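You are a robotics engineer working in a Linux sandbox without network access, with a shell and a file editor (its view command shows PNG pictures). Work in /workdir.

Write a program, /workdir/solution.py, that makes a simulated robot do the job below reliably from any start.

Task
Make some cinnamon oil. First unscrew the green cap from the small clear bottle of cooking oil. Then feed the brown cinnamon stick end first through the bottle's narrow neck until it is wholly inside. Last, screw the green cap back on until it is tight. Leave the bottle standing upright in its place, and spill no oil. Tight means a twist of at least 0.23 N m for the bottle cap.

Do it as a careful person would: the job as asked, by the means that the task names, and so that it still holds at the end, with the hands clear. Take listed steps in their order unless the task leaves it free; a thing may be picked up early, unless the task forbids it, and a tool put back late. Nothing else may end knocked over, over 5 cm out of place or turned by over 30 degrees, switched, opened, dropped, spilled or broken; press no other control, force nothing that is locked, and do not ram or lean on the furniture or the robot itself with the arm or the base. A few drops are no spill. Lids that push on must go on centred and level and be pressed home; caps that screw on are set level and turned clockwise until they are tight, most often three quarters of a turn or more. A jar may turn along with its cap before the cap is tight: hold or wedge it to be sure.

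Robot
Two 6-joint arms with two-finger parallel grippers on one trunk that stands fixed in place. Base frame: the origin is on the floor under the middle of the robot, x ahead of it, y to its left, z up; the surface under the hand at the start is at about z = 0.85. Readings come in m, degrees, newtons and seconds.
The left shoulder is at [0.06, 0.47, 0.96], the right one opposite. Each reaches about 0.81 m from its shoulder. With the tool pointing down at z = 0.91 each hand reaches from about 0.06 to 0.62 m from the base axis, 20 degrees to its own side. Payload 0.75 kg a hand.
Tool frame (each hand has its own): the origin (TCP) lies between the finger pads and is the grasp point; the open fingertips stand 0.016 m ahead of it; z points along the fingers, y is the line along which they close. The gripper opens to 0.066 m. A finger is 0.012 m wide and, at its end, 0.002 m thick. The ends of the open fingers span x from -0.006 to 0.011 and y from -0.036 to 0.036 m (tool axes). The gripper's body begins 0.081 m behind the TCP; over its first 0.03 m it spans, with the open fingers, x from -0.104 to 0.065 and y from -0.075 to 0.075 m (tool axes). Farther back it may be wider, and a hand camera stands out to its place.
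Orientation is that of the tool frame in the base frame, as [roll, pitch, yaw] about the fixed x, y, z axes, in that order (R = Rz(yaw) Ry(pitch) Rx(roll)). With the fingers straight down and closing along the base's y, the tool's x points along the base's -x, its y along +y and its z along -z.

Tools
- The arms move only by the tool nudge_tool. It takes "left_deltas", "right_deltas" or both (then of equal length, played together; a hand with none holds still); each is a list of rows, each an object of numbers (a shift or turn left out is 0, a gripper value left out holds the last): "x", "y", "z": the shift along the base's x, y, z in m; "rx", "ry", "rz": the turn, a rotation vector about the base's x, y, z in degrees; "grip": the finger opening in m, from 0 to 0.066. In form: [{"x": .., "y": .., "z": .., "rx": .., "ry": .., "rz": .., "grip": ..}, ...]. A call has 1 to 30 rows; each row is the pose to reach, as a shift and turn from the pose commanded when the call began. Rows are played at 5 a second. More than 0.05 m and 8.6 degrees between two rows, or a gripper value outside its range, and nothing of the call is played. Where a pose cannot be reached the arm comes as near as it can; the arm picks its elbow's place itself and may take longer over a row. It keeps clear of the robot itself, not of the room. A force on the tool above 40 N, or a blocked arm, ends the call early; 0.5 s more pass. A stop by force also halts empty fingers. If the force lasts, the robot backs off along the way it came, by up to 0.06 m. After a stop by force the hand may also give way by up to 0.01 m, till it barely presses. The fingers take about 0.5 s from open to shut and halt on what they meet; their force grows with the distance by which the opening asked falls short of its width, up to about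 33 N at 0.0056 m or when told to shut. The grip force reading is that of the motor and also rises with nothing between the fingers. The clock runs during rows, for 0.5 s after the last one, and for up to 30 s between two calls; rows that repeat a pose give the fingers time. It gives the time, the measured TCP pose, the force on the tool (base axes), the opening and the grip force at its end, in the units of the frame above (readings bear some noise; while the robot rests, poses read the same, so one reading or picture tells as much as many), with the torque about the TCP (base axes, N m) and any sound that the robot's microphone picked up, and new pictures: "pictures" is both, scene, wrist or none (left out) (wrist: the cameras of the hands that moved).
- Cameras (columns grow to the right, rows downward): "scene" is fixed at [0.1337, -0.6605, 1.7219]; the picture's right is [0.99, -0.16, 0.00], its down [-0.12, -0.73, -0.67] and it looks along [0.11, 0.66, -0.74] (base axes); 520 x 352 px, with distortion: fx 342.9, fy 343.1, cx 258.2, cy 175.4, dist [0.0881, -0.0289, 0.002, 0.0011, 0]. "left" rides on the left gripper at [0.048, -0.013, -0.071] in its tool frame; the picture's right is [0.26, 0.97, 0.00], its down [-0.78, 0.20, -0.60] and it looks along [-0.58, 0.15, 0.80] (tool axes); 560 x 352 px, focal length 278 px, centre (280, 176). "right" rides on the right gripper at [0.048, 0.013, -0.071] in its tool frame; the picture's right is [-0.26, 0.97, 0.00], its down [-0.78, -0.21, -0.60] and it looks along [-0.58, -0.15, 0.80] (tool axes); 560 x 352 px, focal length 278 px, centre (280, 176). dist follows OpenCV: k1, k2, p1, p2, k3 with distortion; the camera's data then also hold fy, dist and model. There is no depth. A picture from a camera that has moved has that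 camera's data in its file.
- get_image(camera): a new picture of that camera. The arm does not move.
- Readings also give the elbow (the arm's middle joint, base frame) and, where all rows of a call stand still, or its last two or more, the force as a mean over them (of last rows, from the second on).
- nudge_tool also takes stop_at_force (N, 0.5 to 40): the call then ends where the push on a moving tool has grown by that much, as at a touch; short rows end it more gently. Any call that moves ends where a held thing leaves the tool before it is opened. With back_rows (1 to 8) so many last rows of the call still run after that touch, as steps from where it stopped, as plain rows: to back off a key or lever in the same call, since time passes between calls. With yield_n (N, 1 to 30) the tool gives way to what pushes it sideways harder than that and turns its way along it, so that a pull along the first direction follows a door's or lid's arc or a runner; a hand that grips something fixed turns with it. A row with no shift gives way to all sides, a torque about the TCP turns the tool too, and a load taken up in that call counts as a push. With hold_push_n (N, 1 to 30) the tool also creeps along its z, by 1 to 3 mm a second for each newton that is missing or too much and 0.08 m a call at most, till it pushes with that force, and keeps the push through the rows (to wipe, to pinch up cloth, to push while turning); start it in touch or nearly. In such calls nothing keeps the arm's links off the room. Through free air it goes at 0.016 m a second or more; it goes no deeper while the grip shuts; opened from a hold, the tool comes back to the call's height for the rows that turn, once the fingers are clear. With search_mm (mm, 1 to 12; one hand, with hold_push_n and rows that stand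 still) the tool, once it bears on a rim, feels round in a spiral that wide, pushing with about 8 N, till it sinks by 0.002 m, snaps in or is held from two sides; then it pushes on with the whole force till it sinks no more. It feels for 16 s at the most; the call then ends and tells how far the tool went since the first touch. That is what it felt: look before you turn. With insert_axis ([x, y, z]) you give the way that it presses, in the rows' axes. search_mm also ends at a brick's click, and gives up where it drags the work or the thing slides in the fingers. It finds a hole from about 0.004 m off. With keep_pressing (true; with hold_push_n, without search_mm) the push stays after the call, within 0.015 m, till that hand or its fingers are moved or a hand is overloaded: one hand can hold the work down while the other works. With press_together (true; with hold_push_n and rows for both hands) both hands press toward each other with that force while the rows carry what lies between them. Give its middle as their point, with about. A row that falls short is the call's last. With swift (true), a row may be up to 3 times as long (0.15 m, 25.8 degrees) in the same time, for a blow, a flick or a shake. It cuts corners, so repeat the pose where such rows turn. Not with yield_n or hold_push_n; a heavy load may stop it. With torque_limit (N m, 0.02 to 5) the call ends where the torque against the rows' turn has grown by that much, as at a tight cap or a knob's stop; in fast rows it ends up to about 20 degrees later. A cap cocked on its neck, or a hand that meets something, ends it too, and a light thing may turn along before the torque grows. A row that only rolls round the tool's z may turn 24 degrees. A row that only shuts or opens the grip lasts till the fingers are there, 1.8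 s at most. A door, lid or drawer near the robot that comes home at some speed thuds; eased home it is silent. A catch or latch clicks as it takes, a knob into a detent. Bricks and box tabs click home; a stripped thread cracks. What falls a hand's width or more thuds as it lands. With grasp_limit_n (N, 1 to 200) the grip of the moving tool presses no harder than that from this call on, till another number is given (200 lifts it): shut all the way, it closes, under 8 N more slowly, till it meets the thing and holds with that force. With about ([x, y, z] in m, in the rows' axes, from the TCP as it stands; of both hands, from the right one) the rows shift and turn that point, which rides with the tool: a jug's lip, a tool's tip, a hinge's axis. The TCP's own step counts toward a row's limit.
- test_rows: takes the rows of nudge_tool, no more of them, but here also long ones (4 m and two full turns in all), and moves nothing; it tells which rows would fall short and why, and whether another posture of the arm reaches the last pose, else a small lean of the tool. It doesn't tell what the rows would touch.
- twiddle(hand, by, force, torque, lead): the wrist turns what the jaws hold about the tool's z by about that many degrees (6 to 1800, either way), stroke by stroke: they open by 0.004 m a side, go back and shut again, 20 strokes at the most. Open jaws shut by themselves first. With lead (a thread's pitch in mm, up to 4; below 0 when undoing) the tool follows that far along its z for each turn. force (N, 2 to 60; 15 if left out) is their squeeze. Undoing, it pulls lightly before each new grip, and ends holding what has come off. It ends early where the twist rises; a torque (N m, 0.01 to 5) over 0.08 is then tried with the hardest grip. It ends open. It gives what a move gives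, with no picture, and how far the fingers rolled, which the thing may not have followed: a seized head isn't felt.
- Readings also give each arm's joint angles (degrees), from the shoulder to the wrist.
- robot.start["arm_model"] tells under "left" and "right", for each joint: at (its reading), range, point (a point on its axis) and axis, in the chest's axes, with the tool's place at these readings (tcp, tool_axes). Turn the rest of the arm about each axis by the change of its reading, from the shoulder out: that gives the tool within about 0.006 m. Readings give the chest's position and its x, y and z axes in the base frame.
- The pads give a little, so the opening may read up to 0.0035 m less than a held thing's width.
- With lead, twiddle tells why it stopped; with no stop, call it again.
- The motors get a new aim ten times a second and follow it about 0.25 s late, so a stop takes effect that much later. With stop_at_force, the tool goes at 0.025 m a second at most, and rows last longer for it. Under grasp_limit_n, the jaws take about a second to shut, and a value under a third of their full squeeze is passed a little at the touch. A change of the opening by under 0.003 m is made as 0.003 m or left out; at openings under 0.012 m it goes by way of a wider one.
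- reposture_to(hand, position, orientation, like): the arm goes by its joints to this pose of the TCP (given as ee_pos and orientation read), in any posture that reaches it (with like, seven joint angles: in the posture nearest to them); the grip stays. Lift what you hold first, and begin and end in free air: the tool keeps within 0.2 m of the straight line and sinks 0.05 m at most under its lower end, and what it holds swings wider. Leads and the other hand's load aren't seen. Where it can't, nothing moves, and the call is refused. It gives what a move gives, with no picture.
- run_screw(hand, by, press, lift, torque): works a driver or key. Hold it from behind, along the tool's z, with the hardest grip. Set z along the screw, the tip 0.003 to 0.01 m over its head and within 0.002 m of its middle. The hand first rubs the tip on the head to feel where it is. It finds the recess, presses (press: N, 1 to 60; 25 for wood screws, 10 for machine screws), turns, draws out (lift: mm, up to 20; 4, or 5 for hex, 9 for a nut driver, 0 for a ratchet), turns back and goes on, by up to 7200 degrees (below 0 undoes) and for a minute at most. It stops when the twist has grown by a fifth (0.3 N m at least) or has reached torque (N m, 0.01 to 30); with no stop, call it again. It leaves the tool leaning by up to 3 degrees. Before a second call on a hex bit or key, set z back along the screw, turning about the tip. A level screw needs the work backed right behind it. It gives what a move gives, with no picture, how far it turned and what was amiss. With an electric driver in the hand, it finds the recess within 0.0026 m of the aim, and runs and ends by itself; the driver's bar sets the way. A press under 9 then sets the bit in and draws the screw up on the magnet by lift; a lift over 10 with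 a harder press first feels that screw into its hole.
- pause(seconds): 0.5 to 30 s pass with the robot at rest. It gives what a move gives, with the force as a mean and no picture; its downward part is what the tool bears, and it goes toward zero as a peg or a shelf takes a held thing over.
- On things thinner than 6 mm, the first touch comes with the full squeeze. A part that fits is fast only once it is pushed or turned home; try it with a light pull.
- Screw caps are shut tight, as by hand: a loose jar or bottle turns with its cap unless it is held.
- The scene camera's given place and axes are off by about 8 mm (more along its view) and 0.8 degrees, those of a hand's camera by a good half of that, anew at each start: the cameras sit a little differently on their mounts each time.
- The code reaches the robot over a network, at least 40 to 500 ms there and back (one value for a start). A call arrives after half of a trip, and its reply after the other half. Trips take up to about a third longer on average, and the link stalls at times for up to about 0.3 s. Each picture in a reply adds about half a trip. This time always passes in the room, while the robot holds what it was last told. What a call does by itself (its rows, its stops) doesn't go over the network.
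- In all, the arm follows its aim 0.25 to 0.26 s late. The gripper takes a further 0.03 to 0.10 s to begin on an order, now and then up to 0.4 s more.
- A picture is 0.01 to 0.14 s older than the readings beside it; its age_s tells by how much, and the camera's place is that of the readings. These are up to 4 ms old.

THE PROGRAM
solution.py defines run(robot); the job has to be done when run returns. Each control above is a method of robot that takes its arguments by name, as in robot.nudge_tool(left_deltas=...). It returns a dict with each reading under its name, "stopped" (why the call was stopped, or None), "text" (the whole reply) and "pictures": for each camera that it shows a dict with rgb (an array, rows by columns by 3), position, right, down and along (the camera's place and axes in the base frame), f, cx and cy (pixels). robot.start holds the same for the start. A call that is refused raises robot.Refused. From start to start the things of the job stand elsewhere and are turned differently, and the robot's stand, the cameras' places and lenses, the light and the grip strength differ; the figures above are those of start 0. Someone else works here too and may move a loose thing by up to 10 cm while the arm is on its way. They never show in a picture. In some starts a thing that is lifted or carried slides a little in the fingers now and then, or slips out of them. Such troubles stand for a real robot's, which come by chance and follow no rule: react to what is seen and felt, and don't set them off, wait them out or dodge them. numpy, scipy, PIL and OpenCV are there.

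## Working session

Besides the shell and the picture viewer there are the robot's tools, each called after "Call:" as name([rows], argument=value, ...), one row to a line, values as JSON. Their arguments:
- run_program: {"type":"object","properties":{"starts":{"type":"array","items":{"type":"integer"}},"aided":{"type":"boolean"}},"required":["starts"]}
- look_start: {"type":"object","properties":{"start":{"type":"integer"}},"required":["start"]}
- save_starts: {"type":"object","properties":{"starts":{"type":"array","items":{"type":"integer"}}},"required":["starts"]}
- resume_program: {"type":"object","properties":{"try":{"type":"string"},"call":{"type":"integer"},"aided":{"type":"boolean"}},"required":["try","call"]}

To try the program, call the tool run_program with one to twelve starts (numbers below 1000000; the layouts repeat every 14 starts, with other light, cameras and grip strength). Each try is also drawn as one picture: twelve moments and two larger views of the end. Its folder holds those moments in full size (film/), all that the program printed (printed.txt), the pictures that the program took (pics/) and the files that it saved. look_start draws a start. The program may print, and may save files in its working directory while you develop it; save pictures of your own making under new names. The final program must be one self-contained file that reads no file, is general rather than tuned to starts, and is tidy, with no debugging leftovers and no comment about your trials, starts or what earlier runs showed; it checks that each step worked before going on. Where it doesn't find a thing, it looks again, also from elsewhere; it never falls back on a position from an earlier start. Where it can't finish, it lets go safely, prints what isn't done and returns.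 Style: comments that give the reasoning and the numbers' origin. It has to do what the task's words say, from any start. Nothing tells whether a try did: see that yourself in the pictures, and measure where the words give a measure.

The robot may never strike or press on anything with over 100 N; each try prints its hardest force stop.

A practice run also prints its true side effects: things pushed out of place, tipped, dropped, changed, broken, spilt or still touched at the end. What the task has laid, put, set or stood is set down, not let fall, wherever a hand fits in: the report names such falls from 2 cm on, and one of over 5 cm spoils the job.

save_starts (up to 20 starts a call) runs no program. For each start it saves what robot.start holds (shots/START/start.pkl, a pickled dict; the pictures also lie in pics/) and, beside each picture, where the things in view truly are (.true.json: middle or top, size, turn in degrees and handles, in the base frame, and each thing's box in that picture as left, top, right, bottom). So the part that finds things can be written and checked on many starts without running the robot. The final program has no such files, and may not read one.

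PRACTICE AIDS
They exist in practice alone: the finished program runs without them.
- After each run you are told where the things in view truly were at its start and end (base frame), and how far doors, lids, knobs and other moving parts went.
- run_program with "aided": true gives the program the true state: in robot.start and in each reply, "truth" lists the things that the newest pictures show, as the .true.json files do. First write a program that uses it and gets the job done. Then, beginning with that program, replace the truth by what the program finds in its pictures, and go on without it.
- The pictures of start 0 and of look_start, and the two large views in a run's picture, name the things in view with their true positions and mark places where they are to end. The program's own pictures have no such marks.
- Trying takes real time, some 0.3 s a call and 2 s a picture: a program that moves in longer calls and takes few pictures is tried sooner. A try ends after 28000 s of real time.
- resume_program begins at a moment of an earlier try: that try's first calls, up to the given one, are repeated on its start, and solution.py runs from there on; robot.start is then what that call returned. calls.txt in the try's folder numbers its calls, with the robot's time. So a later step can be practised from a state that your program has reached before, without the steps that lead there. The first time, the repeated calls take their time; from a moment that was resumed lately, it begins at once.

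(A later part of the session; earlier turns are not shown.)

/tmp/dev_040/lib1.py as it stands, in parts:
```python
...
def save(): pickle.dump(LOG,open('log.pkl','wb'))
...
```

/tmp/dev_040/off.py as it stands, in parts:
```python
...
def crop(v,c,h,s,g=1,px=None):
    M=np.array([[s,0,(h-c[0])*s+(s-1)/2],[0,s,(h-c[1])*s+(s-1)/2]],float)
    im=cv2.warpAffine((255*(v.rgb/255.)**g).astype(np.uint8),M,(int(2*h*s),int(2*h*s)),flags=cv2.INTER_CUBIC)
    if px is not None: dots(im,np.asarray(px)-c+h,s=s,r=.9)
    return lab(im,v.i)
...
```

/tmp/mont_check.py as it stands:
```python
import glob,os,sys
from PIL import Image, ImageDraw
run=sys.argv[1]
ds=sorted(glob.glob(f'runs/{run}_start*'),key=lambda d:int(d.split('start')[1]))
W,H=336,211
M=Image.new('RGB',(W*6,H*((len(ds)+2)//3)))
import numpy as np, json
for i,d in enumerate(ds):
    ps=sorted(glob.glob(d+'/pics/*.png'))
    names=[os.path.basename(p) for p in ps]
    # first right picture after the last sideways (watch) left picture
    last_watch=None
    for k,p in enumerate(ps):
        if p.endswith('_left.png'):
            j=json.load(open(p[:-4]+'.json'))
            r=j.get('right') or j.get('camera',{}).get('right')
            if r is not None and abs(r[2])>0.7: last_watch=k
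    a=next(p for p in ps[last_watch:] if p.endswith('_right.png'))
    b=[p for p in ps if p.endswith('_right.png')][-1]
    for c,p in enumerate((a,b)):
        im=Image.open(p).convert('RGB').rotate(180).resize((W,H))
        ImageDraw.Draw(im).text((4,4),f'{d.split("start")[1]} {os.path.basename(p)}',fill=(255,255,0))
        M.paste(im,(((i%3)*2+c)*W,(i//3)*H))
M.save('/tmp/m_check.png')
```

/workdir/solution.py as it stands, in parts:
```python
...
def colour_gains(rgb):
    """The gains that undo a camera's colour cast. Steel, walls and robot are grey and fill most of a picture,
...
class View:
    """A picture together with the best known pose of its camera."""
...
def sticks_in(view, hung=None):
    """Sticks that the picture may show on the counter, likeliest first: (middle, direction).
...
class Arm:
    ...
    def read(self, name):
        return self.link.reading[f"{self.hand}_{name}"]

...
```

```bash
cd /workdir; python3 /tmp/mont_check.py 073; cat runs/073_start5002/calls.txt | awk '{printf "%s:%s:%s ", $1,$2,$4} END {print ""}' | cut -c1-4000; ls runs/073_start5002/pics | grep png | tail -90 | tr '\n' ' '
```

```text
1:1.3:nudge_tool 2:3.0:nudge_tool 3:4.6:nudge_tool 4:5.9:nudge_tool 5:6.5:get_image 6:8.7:reposture_to 7:9.5:nudge_tool 8:11.5:reposture_to 9:12.3:nudge_tool 10:15.2:reposture_to 11:16.1:nudge_tool 12:19.2:reposture_to 13:20.1:nudge_tool 14:23.7:reposture_to 15:24.5:nudge_tool 16:26.9:reposture_to 17:27.7:nudge_tool 18:29.3:reposture_to 19:30.9:nudge_tool 20:31.7:nudge_tool 21:34.0:reposture_to 22:34.8:nudge_tool 23:36.4:reposture_to 24:37.2:nudge_tool 25:39.5:reposture_to 26:40.3:nudge_tool 27:42.6:reposture_to 28:43.4:nudge_tool 29:45.9:reposture_to 30:46.7:nudge_tool 31:50.6:reposture_to 32:51.4:nudge_tool 33:53.3:nudge_tool 34:54.1:nudge_tool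 35:57.6:nudge_tool 36:59.3:nudge_tool 37:60.9:nudge_tool 38:63.0:reposture_to 39:63.8:nudge_tool 40:66.3:nudge_tool 41:67.9:nudge_tool 42:68.7:nudge_tool 43:73.8:nudge_tool 44:74.7:nudge_tool 45:76.4:nudge_tool 46:79.0:nudge_tool 47:85.7:nudge_tool 48:88.5:nudge_tool 49:91.1:nudge_tool 50:93.7:nudge_tool 51:94.6:nudge_tool 52:97.6:reposture_to 53:99.3:nudge_tool 54:102.1:nudge_tool 55:103.7:nudge_tool 56:104.6:nudge_tool 57:104.8:get_image 58:106.0:reposture_to 59:108.9:reposture_to 60:109.7:nudge_tool 61:111.1:reposture_to 62:111.9:nudge_tool 63:114.0:reposture_to 64:114.8:nudge_tool 65:117.1:nudge_tool 66:118.0:nudge_tool 67:120.5:nudge_tool 68:122.1:nudge_tool 69:125.5:nudge_tool 70:128.1:nudge_tool 71:131.0:reposture_to 72:133.0:reposture_to 73:135.6:nudge_tool 74:137.2:nudge_tool 75:138.1:nudge_tool 76:141.2:reposture_to 77:142.0:nudge_tool 78:143.9:nudge_tool 79:144.8:nudge_tool 80:147.8:reposture_to 81:148.6:nudge_tool 82:150.6:nudge_tool 83:152.6:nudge_tool 84:153.4:nudge_tool 85:156.9:nudge_tool 86:158.5:nudge_tool 87:160.2:nudge_tool 88:163.0:nudge_tool 89:165.9:reposture_to 90:166.9:reposture_to 91:167.7:nudge_tool 92:168.7:nudge_tool 93:171.7:reposture_to 94:172.5:nudge_tool 95:175.0:nudge_tool 96:175.9:nudge_tool 97:177.7:nudge_tool 98:178.6:nudge_tool 99:180.7:nudge_tool 100:181.6:nudge_tool 101:183.7:nudge_tool 102:184.5:nudge_tool 103:186.3:nudge_tool 104:187.1:nudge_tool 105:188.9:nudge_tool 106:189.7:nudge_tool 107:191.5:nudge_tool 108:192.3:nudge_tool 109:194.5:nudge_tool 110:195.4:nudge_tool 111:197.6:nudge_tool 112:198.4:nudge_tool 113:200.2:nudge_tool 114:201.0:nudge_tool 115:202.8:nudge_tool 116:203.6:nudge_tool 117:206.0:nudge_tool 118:206.8:nudge_tool 119:208.8:nudge_tool 120:210.6:nudge_tool 121:212.7:nudge_tool 122:214.9:nudge_tool 123:215.7:nudge_tool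 124:217.5:nudge_tool 125:218.4:nudge_tool 126:221.8:nudge_tool 127:223.4:nudge_tool 128:228.2:nudge_tool 129:229.2:reposture_to 130:232.4:reposture_to 131:233.2:nudge_tool 132:235.7:nudge_tool 133:237.3:nudge_tool 134:238.1:nudge_tool 135:243.2:nudge_tool 136:244.1:nudge_tool 137:245.8:nudge_tool 138:246.7:nudge_tool 139:248.4:nudge_tool 140:250.0:nudge_tool 141:251.6:nudge_tool 142:253.2:nudge_tool 143:254.9:nudge_tool 144:256.5:nudge_tool 145:258.1:nudge_tool 146:259.8:nudge_tool 147:261.4:nudge_tool 148:263.0:nudge_tool 149:264.6:nudge_tool 150:266.2:nudge_tool 151:267.9:nudge_tool 152:269.5:nudge_tool 153:271.1:nudge_tool 154:272.8:nudge_tool 155:274.4:nudge_tool 156:276.0:nudge_tool 157:277.2:nudge_tool 158:278.5:nudge_tool 159:279.9:nudge_tool 160:281.2:nudge_tool 161:282.4:nudge_tool 162:283.7:nudge_tool 163:285.7:nudge_tool 164:287.9:nudge_tool 165:290.2:reposture_to 166:291.6:nudge_tool 167:294.4:nudge_tool 168:296.0:nudge_tool 169:296.9:nudge_tool 170:298.7:nudge_tool 171:299.6:nudge_tool 172:301.0:reposture_to 173:304.8:reposture_to 
000_left.png 000_right.png 000_scene.png 001_left.png 002_left.png 003_right.png 004_right.png 006_scene.png 008_right.png 011_right.png 013_right.png 016_right.png 018_right.png 021_right.png 025_right.png 027_left.png 030_left.png 032_left.png 035_left.png 037_left.png 040_left.png 042_right.png 049_left.png 052_left.png 056_left.png 066_left.png 073_right.png 074_scene.png 077_right.png 080_right.png 082_right.png 085_right.png 096_left.png 099_left.png 101_left.png 103_left.png 107_left.png 116_right.png 117_right.png 119_left.png 122_left.png 124_left.png 126_left.png 128_left.png 131_left.png 133_left.png 135_left.png 138_left.png 140_left.png 142_left.png 144_left.png 147_left.png 152_left.png 155_right.png 162_left.png 165_left.png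 168_left.png 204_right.png 206_right.png 
```

View /tmp/m_check.png

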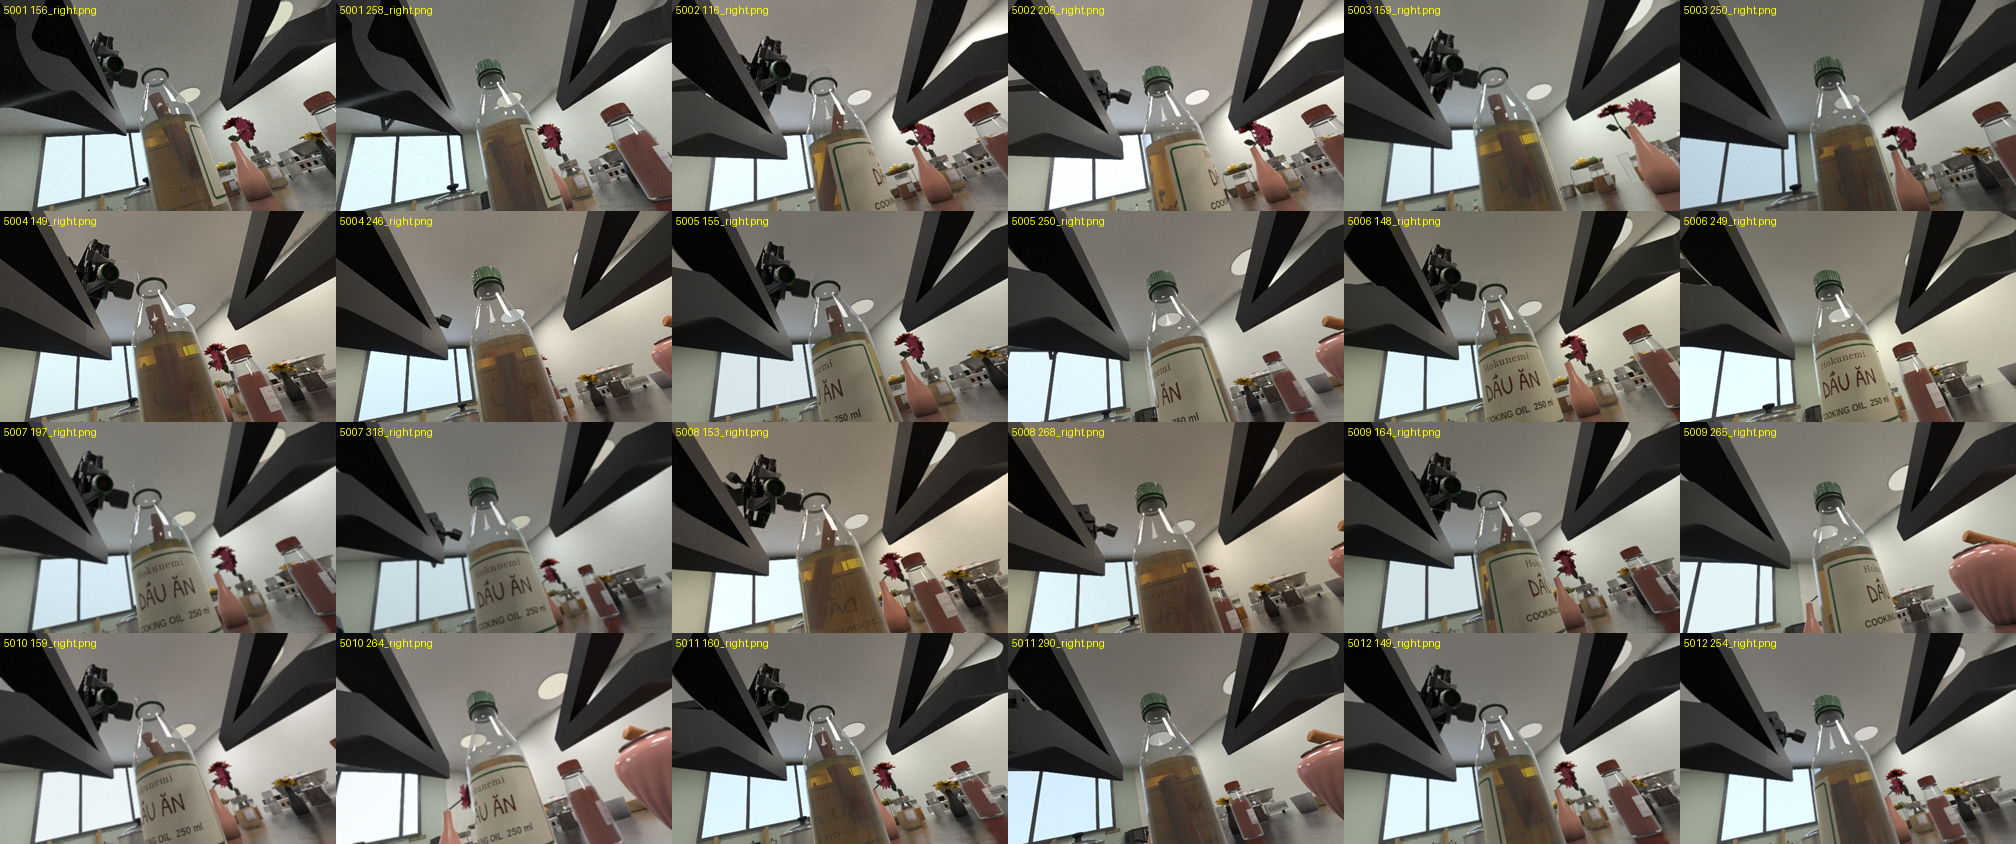

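View /workdir/runs/072_start3001/film.png

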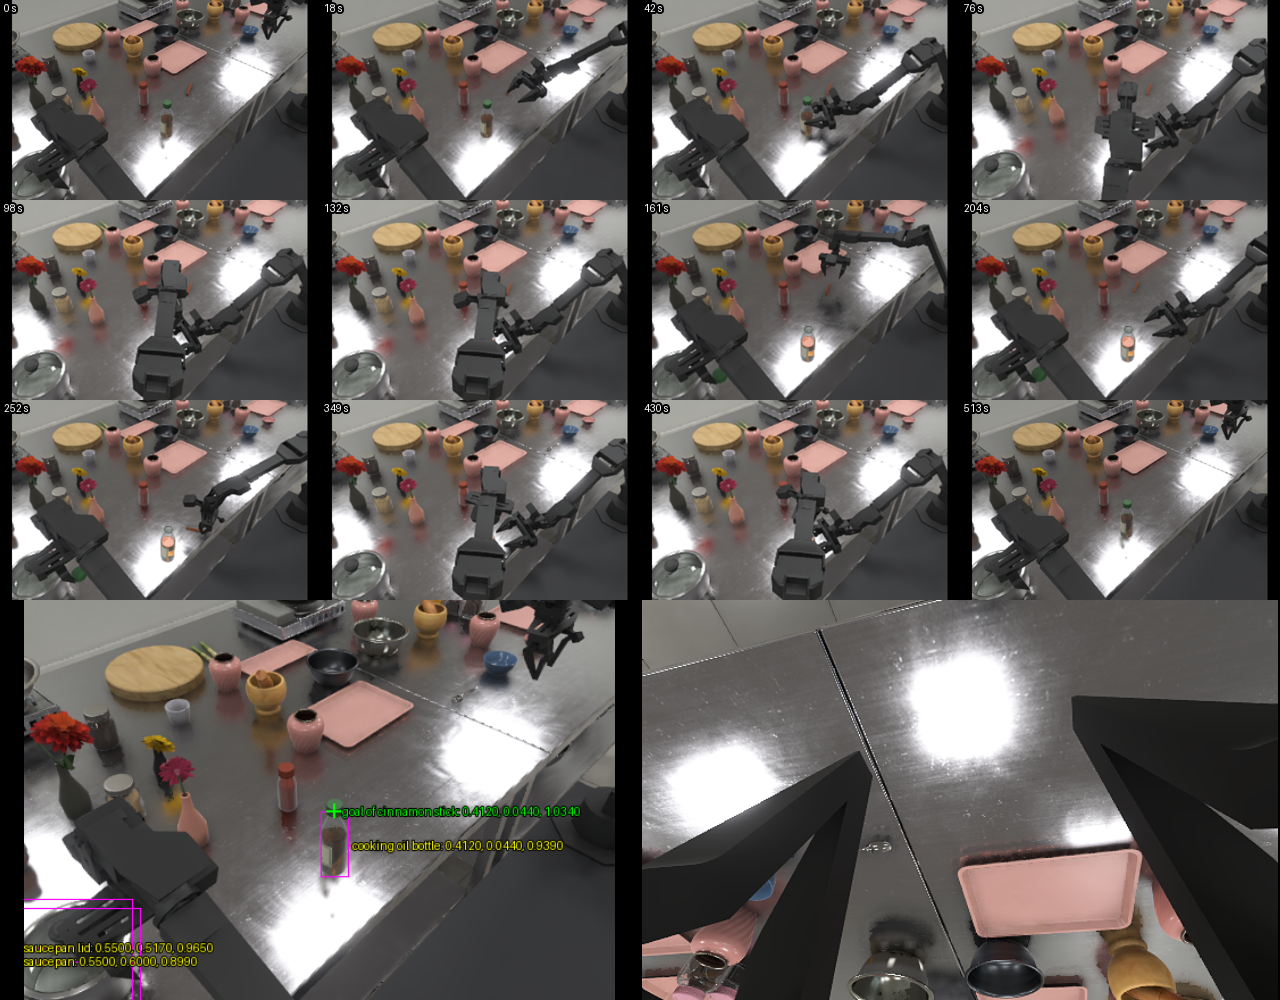

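```bash
cd /workdir; cat > /tmp/moved.py <<'E'
import glob, json, os, sys, numpy as np
from PIL import Image
sys.path.insert(0,'/workdir')
import solution as S
def load(p,gains):
    j=json.load(open(p[:-4]+'.json')); j=j.get('camera',j) if isinstance(j.get('camera'),dict) else j
    j=dict(j); rgb=np.array(Image.open(p).convert('RGB')); j['rgb']=np.minimum(rgb*gains,255*gains.min()); return S.View(j)
for d in sorted(glob.glob('runs/07[123]_start*')):
    g={c:S.colour_gains(np.array(Image.open(f'{d}/pics/000_{c}.png').convert('RGB'))) for c in ('scene','right')}
    s0=S.sticks_in(load(f'{d}/pics/000_scene.png',g['scene']))
    out=[]
    for p in sorted(glob.glob(d+'/pics/*_right.png'))[1:]:
        v=load(p,g['right'])
        if v.axes[2,2]<-0.6 and v.origin[2]<1.12 and int(os.path.basename(p)[:3])>40:
            f=S.sticks_in(v)
            if f: out.append((os.path.basename(p)[:3],np.round(f[0][0][:2]*100).astype(int).tolist()))
    print(d[5:], np.round(s0[0][0][:2]*100).astype(int).tolist() if s0 else None, ' '.join(f'{a}:{b[0]},{b[1]}' for a,b in out))
E
python3 /tmp/moved.py
```

```text
071_start2015 [42, -17] 193:43,-15 209:37,-22 211:37,-21 213:37,-21
071_start278 [35, -22] 181:35,-23 183:35,-23 185:35,-23 190:35,-24
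071_start3006 [26, -14] 111:27,-14 113:26,-14 115:26,-14 119:26,-15
071_start3017 [47, -27] 117:46,-28 119:46,-28 122:45,-28 124:45,-29 139:34,-12 141:35,-12 143:35,-11 146:35,-11
071_start326 [49, -16] 085:47,-17 088:46,-17 090:47,-17 092:47,-17
071_start335 [42, -16] 112:43,-16 115:43,-15 117:43,-15
071_start345 [45, -3] 115:46,-5 117:46,-6 120:46,-5 123:46,-5
071_start357 [46, -28] 113:45,-28 115:46,-27 118:45,-28 120:45,-28
071_start376 [36, -23] 212:35,-23 214:35,-23 216:35,-23 218:35,-23
071_start422 [48, -17] 117:46,-16 119:46,-15 121:46,-16 125:46,-16
071_start443 [49, -7] 116:46,-6 118:46,-6 121:46,-5 126:46,-5
071_start457 [46, -5] 115:46,-6 117:46,-6 120:68,-38 122:62,-26 127:49,2 129:49,1 150:34,-7 152:34,-7 154:34,-7 157:34,-6
072_start227 [39, -26] 101:41,-29 103:40,-29 106:40,-29 108:41,-28 128:40,-15 131:40,-15 133:40,-16 135:40,-16
072_start237 [42, -17] 116:43,-16 119:42,-15 121:42,-15
072_start252 [47, -3] 104:46,-1 109:45,-2 114:45,-2
072_start256 [47, -16] 085:47,-18 087:46,-17 089:46,-17
072_start261 [47, -5] 120:46,-6 122:46,-6 125:45,-5 128:45,-5
072_start3001 [54, -26] 114:52,-23 119:58,-21 126:58,-21 128:58,-20 130:58,-21 134:58,-22 152:58,-20 173:32,-5 175:33,-4 177:32,-5 179:32,-5
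072_start3020 [25, -15] 107:26,-15 109:26,-15 112:26,-15 114:26,-15
072_start343 [48, -29] 115:46,-28 117:47,-27 120:46,-28 127:59,-33 129:67,-41 134:38,-28 138:37,-28 141:38,-29
072_start365 [48, -5] 127:49,-5 129:49,-5 131:48,-4 134:48,-4
072_start395 [41, -30] 105:41,-29 107:41,-29 110:40,-29 113:40,-29
072_start437 [41, -30] 105:40,-29 107:40,-30 110:40,-29 112:40,-29
072_start439 [53, -26] 112:53,-23 114:53,-22 117:52,-23 119:52,-23
073_start5001 [40, -31] 115:42,-29 117:42,-29 120:41,-29 123:41,-29
073_start5002 [47, -18] 077:47,-17 080:47,-18 082:46,-17 085:46,-17
073_start5003 [51, -22] 113:53,-24 115:53,-23 118:52,-23 120:52,-22
073_start5004 [36, -8] 109:41,-6 111:40,-7 114:41,-6 116:41,-6
073_start5005 [47, -27] 112:46,-28 114:47,-28 117:46,-29 119:46,-29
073_start5006 [32, -5] 107:32,-7 109:32,-7 112:32,-7 114:32,-8
073_start5007 [43, -7] 145:46,-5 147:46,-5 159:37,-5 161:36,-5 163:37,-5 165:37,-5
073_start5008 [26, -13] 109:25,-14 111:25,-15 113:25,-15 116:25,-15
073_start5009 [42, -11] 123:43,-10 125:43,-9 127:43,-9 130:43,-9
073_start5010 [37, -24] 122:35,-23 124:35,-23 126:35,-23 129:35,-23
073_start5011 [43, -16] 121:43,-15 124:43,-14 126:42,-14
073_start5012 [47, -2] 107:46,-1 112:46,-2 118:46,-2
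```

```bash
cd /workdir; (python3 -m pyflakes solution.py; python3 -m pycodestyle --max-line-length=120 solution.py) 2>&1 | head; awk 'length>120' solution.py | wc -l; grep -n -i -E "open\(|\.load\(|pickle|truth|imread|imwrite|start [0-9]|trial|earlier|debug|TODO|sleep" solution.py; python3 - <<'E'
import ast,re
src=open('/workdir/solution.py').read(); t=ast.parse(src)
names=[n.name for n in ast.walk(t) if isinstance(n,(ast.FunctionDef,ast.ClassDef))]
names+=[x.id for n in t.body if isinstance(n,ast.Assign) for tg in n.targets for x in ast.walk(tg) if isinstance(x,ast.Name)]
names+=[a.asname or a.name for n in t.body if isinstance(n,(ast.Import,ast.ImportFrom)) for a in n.names]
print('used once only:',[n for n in names if len(re.findall(r'\b'+n+r'\b',src))<2])
E
```

```text
python3.13: No module named pyflakes
python3.13: No module named pycodestyle
0
used once only: []
```

Call:
run_program(starts=[6013,17014,28029,39044,50059,61074,72089,83104,94119,105134,116149,127164])

```text
start 6013: the program ran to its end; ended at 370 s after 213 calls; force stops 0; side effects: none; picture: runs/074_start6013/film.png
truly, at the start (base frame, m): cooking oil bottle middle [0.37, -0.008, 0.939], turned -98.0 degrees; cinnamon stick middle [0.464, -0.282, 0.856], turned -11.0 degrees; saucepan lid middle [0.5, 0.667, 0.965], turned 90.0 degrees; teaspoon middle [0.54, -0.59, 0.857], turned 90.0 degrees; saucepan middle [0.5, 0.75, 0.899], turned 90.0 degrees; dahlia middle [0.66, 0.338, 0.952], turned -1.0 degrees; bud vase middle [0.633, 0.35, 0.917], turned 0.0 degrees
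truly, at the end (base frame, m): cooking oil bottle middle [0.371, -0.008, 0.939], turned -97.0 degrees; saucepan lid middle [0.5, 0.667, 0.965], turned 90.0 degrees; teaspoon middle [0.54, -0.59, 0.857], turned 90.0 degrees; saucepan middle [0.5, 0.75, 0.899], turned 90.0 degrees; dahlia middle [0.66, 0.338, 0.952], turned -1.0 degrees; bud vase middle [0.633, 0.35, 0.917], turned 0.0 degrees
The cap turned 270 degrees and took a twist of 0.46 N m.
Done: the stick is in the oil, the cap is tight and the bottle stands in its place.

start 17014: the program ran to its end; ended at 395 s after 192 calls; force stops 0; side effects: none; picture: runs/074_start17014/film.png
truly, at the start (base frame, m): cooking oil bottle middle [0.336, 0.114, 0.939], turned 50.0 degrees; cinnamon stick middle [0.466, -0.178, 0.856], turned 178.0 degrees; bottle cap middle [0.336, 0.114, 1.023], turned 50.0 degrees; bottle cap middle [0.56, 0.08, 0.961], turned 0.0 degrees; chilli sauce bottle middle [0.56, 0.08, 0.908], turned 0.0 degrees; teaspoon middle [0.59, -0.64, 0.857], turned 90.0 degrees
truly, at the end (base frame, m): cooking oil bottle middle [0.334, 0.11, 0.939], turned 53.0 degrees; bottle cap middle [0.334, 0.11, 1.023], turned 131.0 degrees; bottle cap middle [0.56, 0.08, 0.961], turned 0.0 degrees; chilli sauce bottle middle [0.56, 0.08, 0.908], turned 0.0 degrees; teaspoon middle [0.59, -0.64, 0.857], turned 90.0 degrees
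The cap turned 270 degrees and took a twist of 0.62 N m.
Done: the stick is in the oil, the cap is tight and the bottle stands in its place.

start 28029: the program ran to its end; ended at 434 s after 228 calls; force stops 0; side effects: none; picture: runs/074_start28029/film.png
truly, at the start (base frame, m): cooking oil bottle middle [0.497, 0.099, 0.939], turned 145.0 degrees; cinnamon stick middle [0.477, -0.046, 0.856], turned 45.0 degrees; saucepan lid middle [0.5, 0.617, 0.965], turned 90.0 degrees; saucepan middle [0.5, 0.7, 0.899], turned 90.0 degrees; teaspoon middle [0.54, -0.64, 0.857], turned 90.0 degrees; bottle cap middle [0.497, 0.099, 1.023], turned 145.0 degrees; dahlia middle [0.66, 0.288, 0.952], turned -1.0 degrees
truly, at the end (base frame, m): cooking oil bottle middle [0.498, 0.102, 0.939], turned 145.0 degrees; saucepan lid middle [0.5, 0.617, 0.965], turned 90.0 degrees; saucepan middle [0.5, 0.7, 0.899], turned 90.0 degrees; teaspoon middle [0.54, -0.64, 0.857], turned 90.0 degrees; bottle cap middle [0.498, 0.102, 1.024], turned -148.0 degrees
The cap turned 270 degrees and took a twist of 0.45 N m.
Done: the stick is in the oil, the cap is tight and the bottle stands in its place.

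start 39044: the program ran to its end; ended at 478 s after 232 calls; force stops 0; side effects: none; picture: runs/074_start39044/film.png
truly, at the start (base frame, m): cooking oil bottle middle [0.524, 0.078, 0.939], turned -79.0 degrees; cinnamon stick middle [0.35, -0.227, 0.856], turned 55.0 degrees; saucepan lid middle [0.5, 0.717, 0.965], turned 90.0 degrees; teaspoon middle [0.54, -0.54, 0.857], turned 90.0 degrees; dahlia middle [0.66, 0.388, 0.952], turned -1.0 degrees; saucepan middle [0.5, 0.8, 0.899], turned 90.0 degrees; bud vase middle [0.633, 0.4, 0.917], turned 0.0 degrees
truly, at the end (base frame, m): cooking oil bottle middle [0.523, 0.078, 0.939], turned -77.0 degrees; saucepan lid middle [0.5, 0.717, 0.965], turned 90.0 degrees; teaspoon middle [0.54, -0.54, 0.857], turned 90.0 degrees; dahlia middle [0.66, 0.388, 0.952], turned -1.0 degrees; saucepan middle [0.5, 0.8, 0.899], turned 90.0 degrees; bud vase middle [0.633, 0.4, 0.917], turned 0.0 degrees
The cap turned 273 degrees and took a twist of 0.68 N m.
Done: the stick is in the oil, the cap is tight and the bottle stands in its place.

start 50059: the program ran to its end; ended at 449 s after 275 calls; force stops 0; side effects: none; picture: runs/074_start50059/film.png
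truly, at the start (base frame, m): cooking oil bottle middle [0.268, -0.03, 0.939], turned -31.0 degrees; cinnamon stick middle [0.455, -0.054, 0.856], turned 5.0 degrees; saucepan lid middle [0.5, 0.667, 0.965], turned 90.0 degrees; teaspoon middle [0.54, -0.59, 0.857], turned 90.0 degrees; saucepan middle [0.5, 0.75, 0.899], turned 90.0 degrees; dahlia middle [0.66, 0.338, 0.952], turned -1.0 degrees; bud vase middle [0.633, 0.35, 0.917], turned 0.0 degrees
truly, at the end (base frame, m): cooking oil bottle middle [0.27, -0.028, 0.939], turned -32.0 degrees; teaspoon middle [0.54, -0.59, 0.857], turned 90.0 degrees; bud vase middle [0.633, 0.35, 0.917], turned 0.0 degrees
The cap turned 273 degrees and took a twist of 0.62 N m.
Done: the stick is in the oil, the cap is tight and the bottle stands in its place.

start 61074: the program ran to its end; ended at 415 s after 211 calls; force stops 0; side effects: none; picture: runs/074_start61074/film.png
truly, at the start (base frame, m): cooking oil bottle middle [0.309, 0.001, 0.939], turned 167.0 degrees; cinnamon stick middle [0.397, -0.06, 0.856], turned 0.0 degrees; saucepan lid middle [0.5, 0.717, 0.965], turned 90.0 degrees; teaspoon middle [0.54, -0.54, 0.857], turned 90.0 degrees; bottle cap middle [0.517, 0.18, 0.961], turned 0.0 degrees; dahlia middle [0.66, 0.388, 0.952], turned -1.0 degrees; bud vase middle [0.633, 0.4, 0.917], turned 0.0 degrees; saucepan middle [0.5, 0.8, 0.899], turned 90.0 degrees; chilli sauce bottle middle [0.517, 0.18, 0.908], turned 0.0 degrees
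truly, at the end (base frame, m): cooking oil bottle middle [0.312, 0.004, 0.939], turned 167.0 degrees; teaspoon middle [0.54, -0.54, 0.857], turned 90.0 degrees; bottle cap middle [0.517, 0.18, 0.961], turned 0.0 degrees; dahlia middle [0.66, 0.388, 0.952], turned -1.0 degrees; saucepan middle [0.5, 0.8, 0.899], turned 90.0 degrees; bud vase middle [0.633, 0.4, 0.917], turned 0.0 degrees; chilli sauce bottle middle [0.517, 0.18, 0.908], turned 0.0 degrees
The cap turned 273 degrees and took a twist of 0.72 N m.
Done: the stick is in the oil, the cap is tight and the bottle stands in its place.

start 72089: the program ran to its end; ended at 367 s after 213 calls; force stops 0; side effects: none; picture: runs/074_start72089/film.png
truly, at the start (base frame, m): cooking oil bottle middle [0.397, 0.108, 0.939], turned 91.0 degrees; cinnamon stick middle [0.398, -0.294, 0.856], turned 40.0 degrees; saucepan lid middle [0.5, 0.617, 0.965], turned 90.0 degrees; saucepan middle [0.5, 0.7, 0.899], turned 90.0 degrees; bottle cap middle [0.397, 0.108, 1.023], turned 91.0 degrees; teaspoon middle [0.54, -0.64, 0.857], turned 90.0 degrees
truly, at the end (base frame, m): cooking oil bottle middle [0.401, 0.11, 0.939], turned 91.0 degrees; saucepan middle [0.5, 0.7, 0.899], turned 90.0 degrees; bottle cap middle [0.401, 0.11, 1.024], turned 157.0 degrees; teaspoon middle [0.54, -0.64, 0.857], turned 90.0 degrees
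The cap turned 266 degrees and took a twist of 0.47 N m.
Done: the stick is in the oil, the cap is tight and the bottle stands in its place.

start 83104: the program ran to its end; ended at 375 s after 221 calls; force stops 0; side effects: none; picture: runs/074_start83104/film.png
truly, at the start (base frame, m): cooking oil bottle middle [0.305, 0.061, 0.939], turned -155.0 degrees; cinnamon stick middle [0.459, -0.028, 0.856], turned 14.0 degrees; saucepan lid middle [0.5, 0.717, 0.965], turned 90.0 degrees; teaspoon middle [0.54, -0.54, 0.857], turned 90.0 degrees; dahlia middle [0.66, 0.388, 0.952], turned -1.0 degrees; bottle cap middle [0.305, 0.061, 1.023], turned -155.0 degrees; bud vase middle [0.633, 0.4, 0.917], turned 0.0 degrees; saucepan middle [0.5, 0.8, 0.899], turned 90.0 degrees; bottle cap middle [0.569, 0.18, 0.961], turned 0.0 degrees
truly, at the end (base frame, m): cooking oil bottle middle [0.306, 0.06, 0.939], turned -160.0 degrees; saucepan lid middle [0.5, 0.717, 0.965], turned 90.0 degrees; teaspoon middle [0.54, -0.54, 0.857], turned 90.0 degrees; bottle cap middle [0.306, 0.06, 1.023], turned -105.0 degrees; bud vase middle [0.633, 0.4, 0.917], turned 0.0 degrees; saucepan middle [0.5, 0.8, 0.899], turned 90.0 degrees; bottle cap middle [0.569, 0.18, 0.961], turned 0.0 degrees
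The cap turned 274 degrees and took a twist of 0.44 N m.
Done: the stick is in the oil, the cap is tight and the bottle stands in its place.

start 94119: the program ran to its end; ended at 411 s after 236 calls; force stops 0; side effects: none; picture: runs/074_start94119/film.png
truly, at the start (base frame, m): cooking oil bottle middle [0.462, 0.034, 0.939], turned 21.0 degrees; cinnamon stick middle [0.429, -0.101, 0.856], turned -97.0 degrees; saucepan lid middle [0.5, 0.717, 0.965], turned 90.0 degrees; teaspoon middle [0.54, -0.54, 0.857], turned 90.0 degrees; dahlia middle [0.66, 0.388, 0.952], turned -1.0 degrees; saucepan middle [0.5, 0.8, 0.899], turned 90.0 degrees; bud vase middle [0.633, 0.4, 0.917], turned 0.0 degrees
truly, at the end (base frame, m): cooking oil bottle middle [0.461, 0.035, 0.939], turned 19.0 degrees; teaspoon middle [0.54, -0.54, 0.857], turned 90.0 degrees
The cap turned 273 degrees and took a twist of 0.71 N m.
Done: the stick is in the oil, the cap is tight and the bottle stands in its place.

start 105134: the program ran to its end; ended at 429 s after 227 calls; force stops 0; side effects: none; picture: runs/074_start105134/film.png
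truly, at the start (base frame, m): cooking oil bottle middle [0.423, 0.092, 0.939], turned -46.0 degrees; cinnamon stick middle [0.326, -0.064, 0.856], turned 37.0 degrees; saucepan lid middle [0.5, 0.667, 0.965], turned 90.0 degrees; teaspoon middle [0.54, -0.59, 0.857], turned 90.0 degrees; saucepan middle [0.5, 0.75, 0.899], turned 90.0 degrees; bottle cap middle [0.423, 0.092, 1.023], turned -46.0 degrees; dahlia middle [0.66, 0.338, 0.952], turned -1.0 degrees; bud vase middle [0.633, 0.35, 0.917], turned 0.0 degrees
truly, at the end (base frame, m): cooking oil bottle middle [0.425, 0.091, 0.939], turned -42.0 degrees; saucepan lid middle [0.5, 0.667, 0.965], turned 90.0 degrees; teaspoon middle [0.54, -0.59, 0.857], turned 90.0 degrees; saucepan middle [0.5, 0.75, 0.899], turned 90.0 degrees; bottle cap middle [0.425, 0.091, 1.024], turned 21.0 degrees; dahlia middle [0.66, 0.338, 0.952], turned -1.0 degrees; bud vase middle [0.633, 0.35, 0.917], turned 0.0 degrees
The cap turned 270 degrees and took a twist of 0.46 N m.
Done: the stick is in the oil, the cap is tight and the bottle stands in its place.

start 116149: the program ran to its end; ended at 463 s after 247 calls; force stops 0; side effects: none; picture: runs/074_start116149/film.png
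truly, at the start (base frame, m): cooking oil bottle middle [0.412, 0.045, 0.939], turned 116.0 degrees; cinnamon stick middle [0.524, -0.243, 0.856], turned 115.0 degrees; saucepan lid middle [0.55, 0.517, 0.965], turned 90.0 degrees; saucepan middle [0.55, 0.6, 0.899], turned 90.0 degrees
truly, at the end (base frame, m): cooking oil bottle middle [0.413, 0.044, 0.939], turned 118.0 degrees; saucepan lid middle [0.55, 0.517, 0.965], turned 90.0 degrees; saucepan middle [0.55, 0.6, 0.899], turned 90.0 degrees
Setback in putting the cinnamon stick in: stopped (right hand): the held thing left the tool; the commanded pose is now the measured one.
The cap turned 273 degrees and took a twist of 0.78 N m.
Done: the stick is in the oil, the cap is tight and the bottle stands in its place.

start 127164: the program ran to its end; ended at 416 s after 227 calls; force stops 0; side effects: none; picture: runs/074_start127164/film.png
truly, at the start (base frame, m): cooking oil bottle middle [0.498, -0.001, 0.939], turned -175.0 degrees; cinnamon stick middle [0.454, -0.162, 0.856], turned 49.0 degrees; bottle cap middle [0.498, -0.001, 1.023], turned -175.0 degrees; saucepan lid middle [0.55, 0.717, 0.965], turned 90.0 degrees
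truly, at the end (base frame, m): cooking oil bottle middle [0.499, 0.0, 0.939], turned -175.0 degrees; bottle cap middle [0.499, 0.0, 1.023], turned -110.0 degrees
The cap turned 269 degrees and took a twist of 0.50 N m.
Done: the stick is in the oil, the cap is tight and the bottle stands in its place.
```

```bash
cd /workdir; python3 /tmp/mont_check.py 074; cmp solution.py runs/074_start127164/solution.py && cmp solution.py /tmp/solution_v3.py && echo "file is the one that ran"; grep -h "took a twist" runs/07[1-4]_start*/printed.txt | awk '{print $(NF-2)}' | sort -n | sed -n '1p;$p'; grep -l Setback runs/07[1-4]_start*/printed.txt; grep -L "^Done" runs/07[1-4]_start*/printed.txt
python3 - <<'E'
from PIL import Image, ImageDraw
import glob
ds=sorted(glob.glob('runs/074_start*'),key=lambda d:int(d.split('start')[1]))
M=Image.new('RGB',(4*480,3*300))
for i,d in enumerate(ds):
    im=Image.open(d+'/film.png').convert('RGB').crop((0,600,640,1000)).resize((480,300))
    ImageDraw.Draw(im).text((24,4),d.split('start')[1],fill=(255,255,0))
    M.paste(im,((i%4)*480,(i//4)*300))
M.save('/tmp/m_end.png')
E
```

```text
file is the one that ran
0.42
0.86
runs/071_start3017/printed.txt
runs/072_start227/printed.txt
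runs/072_start3001/printed.txt
runs/074_start116149/printed.txt
```

View /tmp/m_check.png

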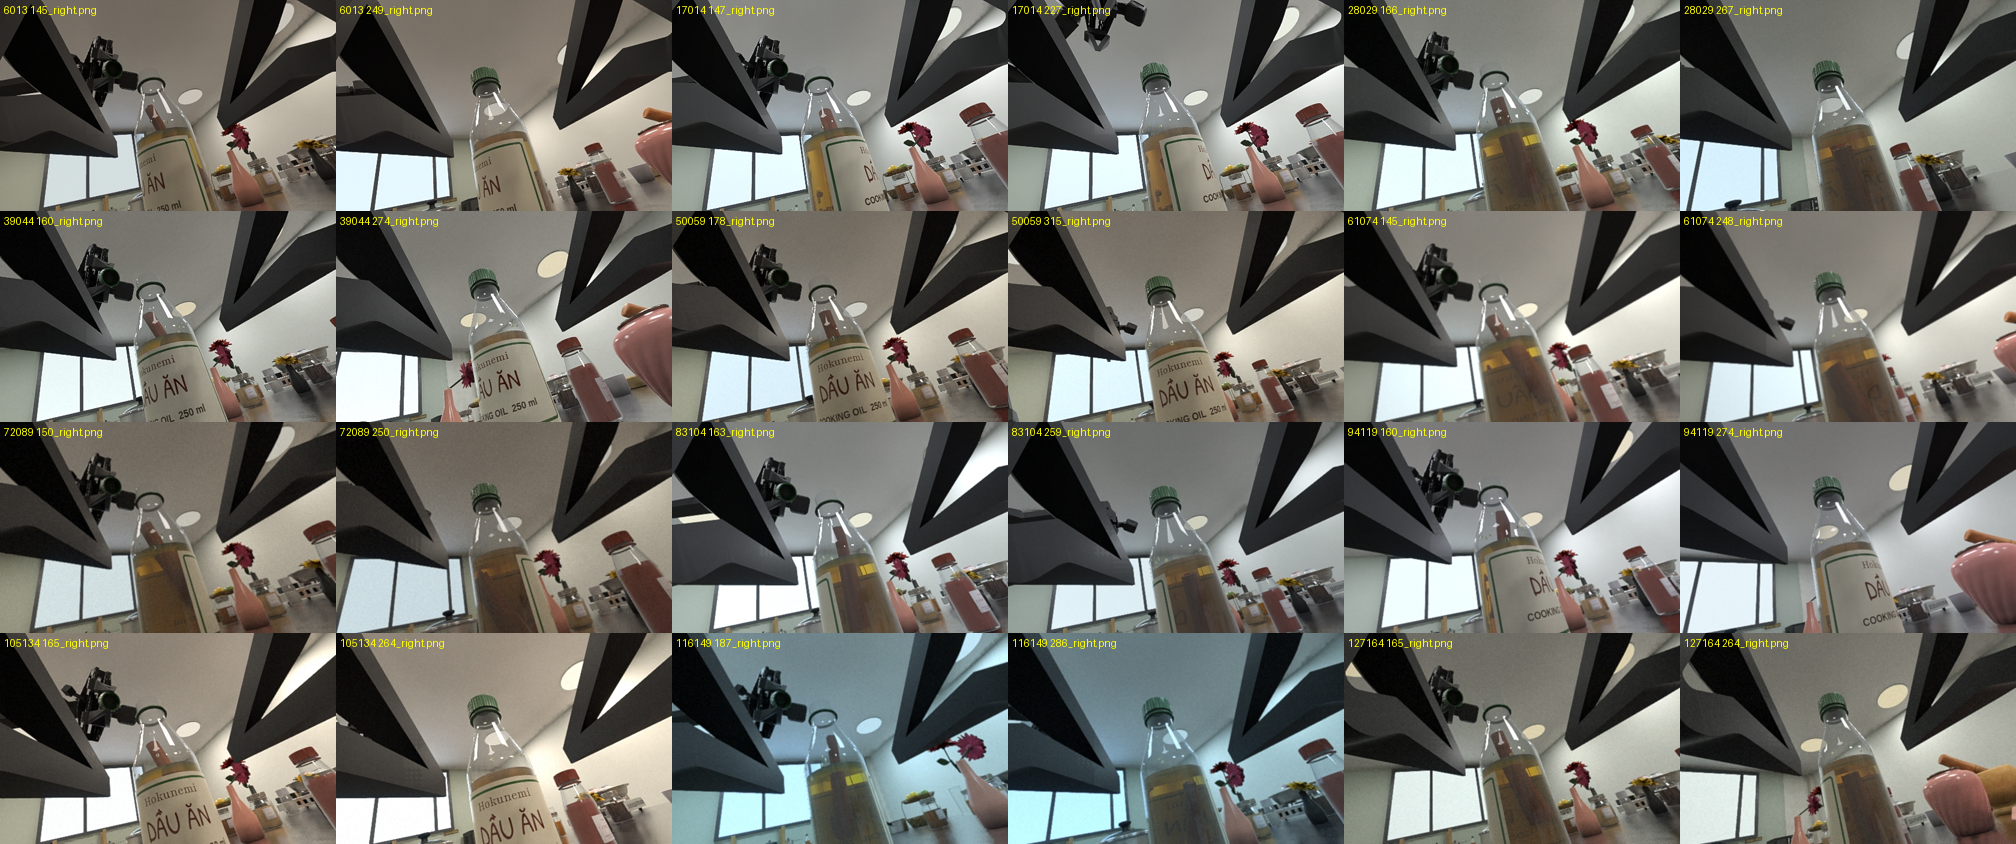

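View /tmp/m_end.png

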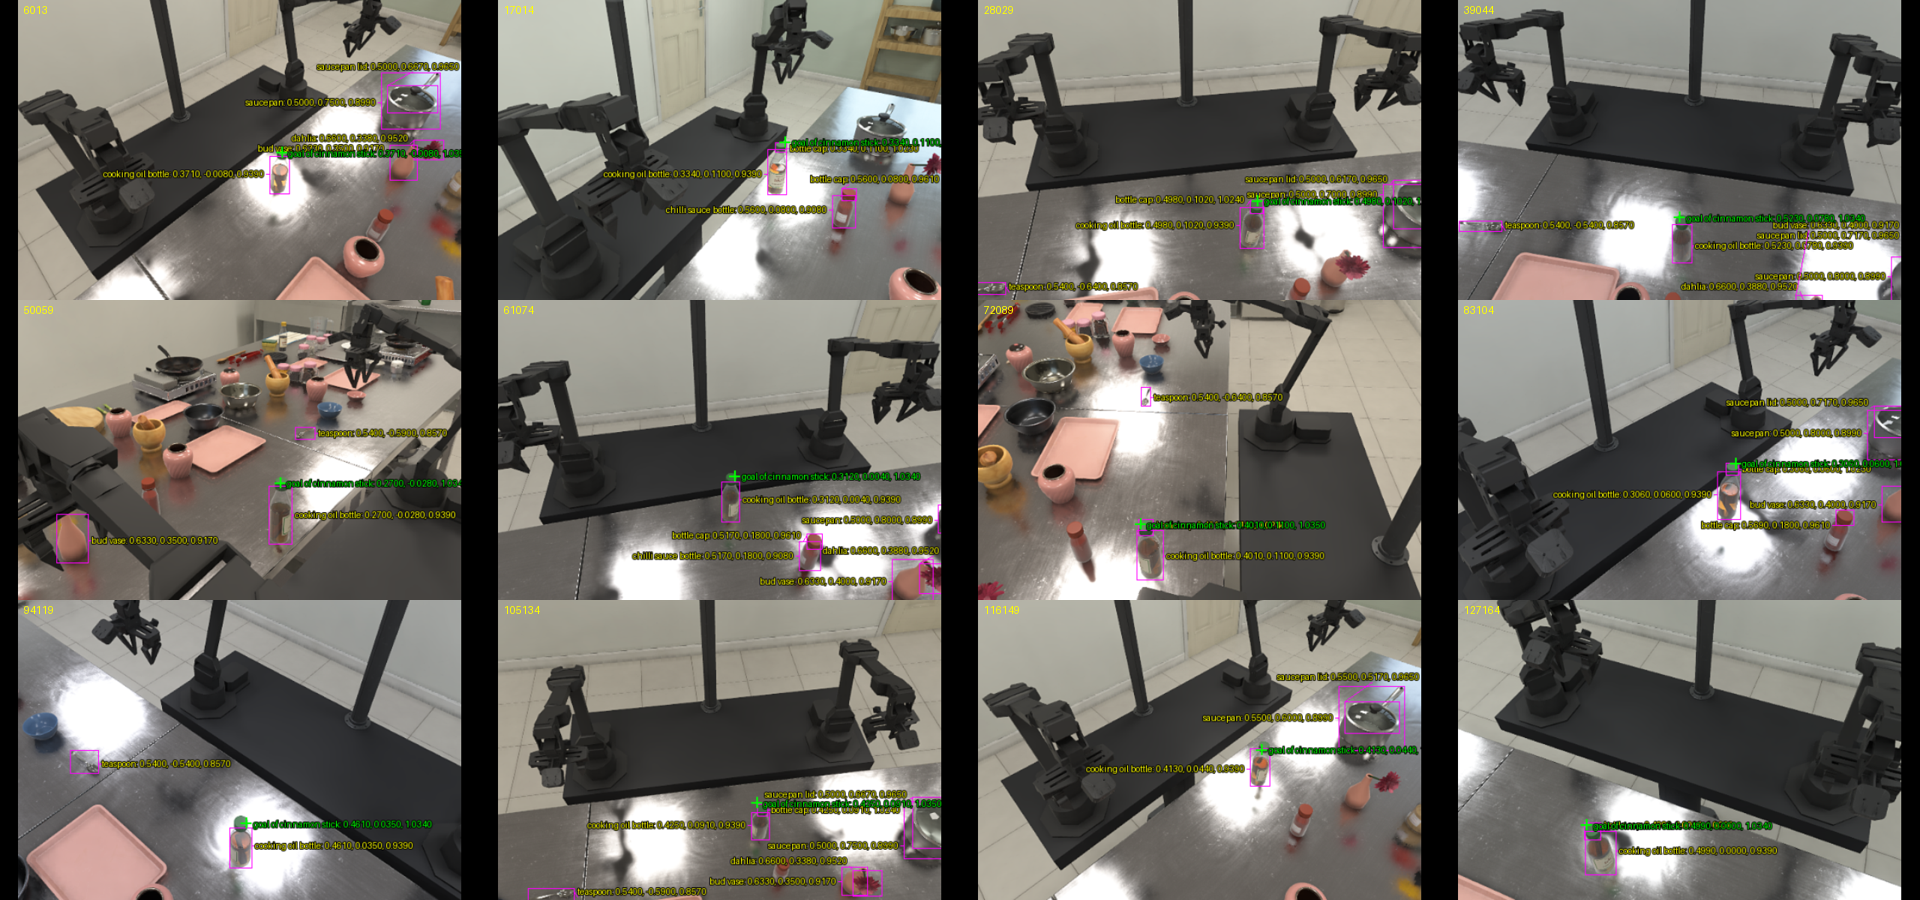

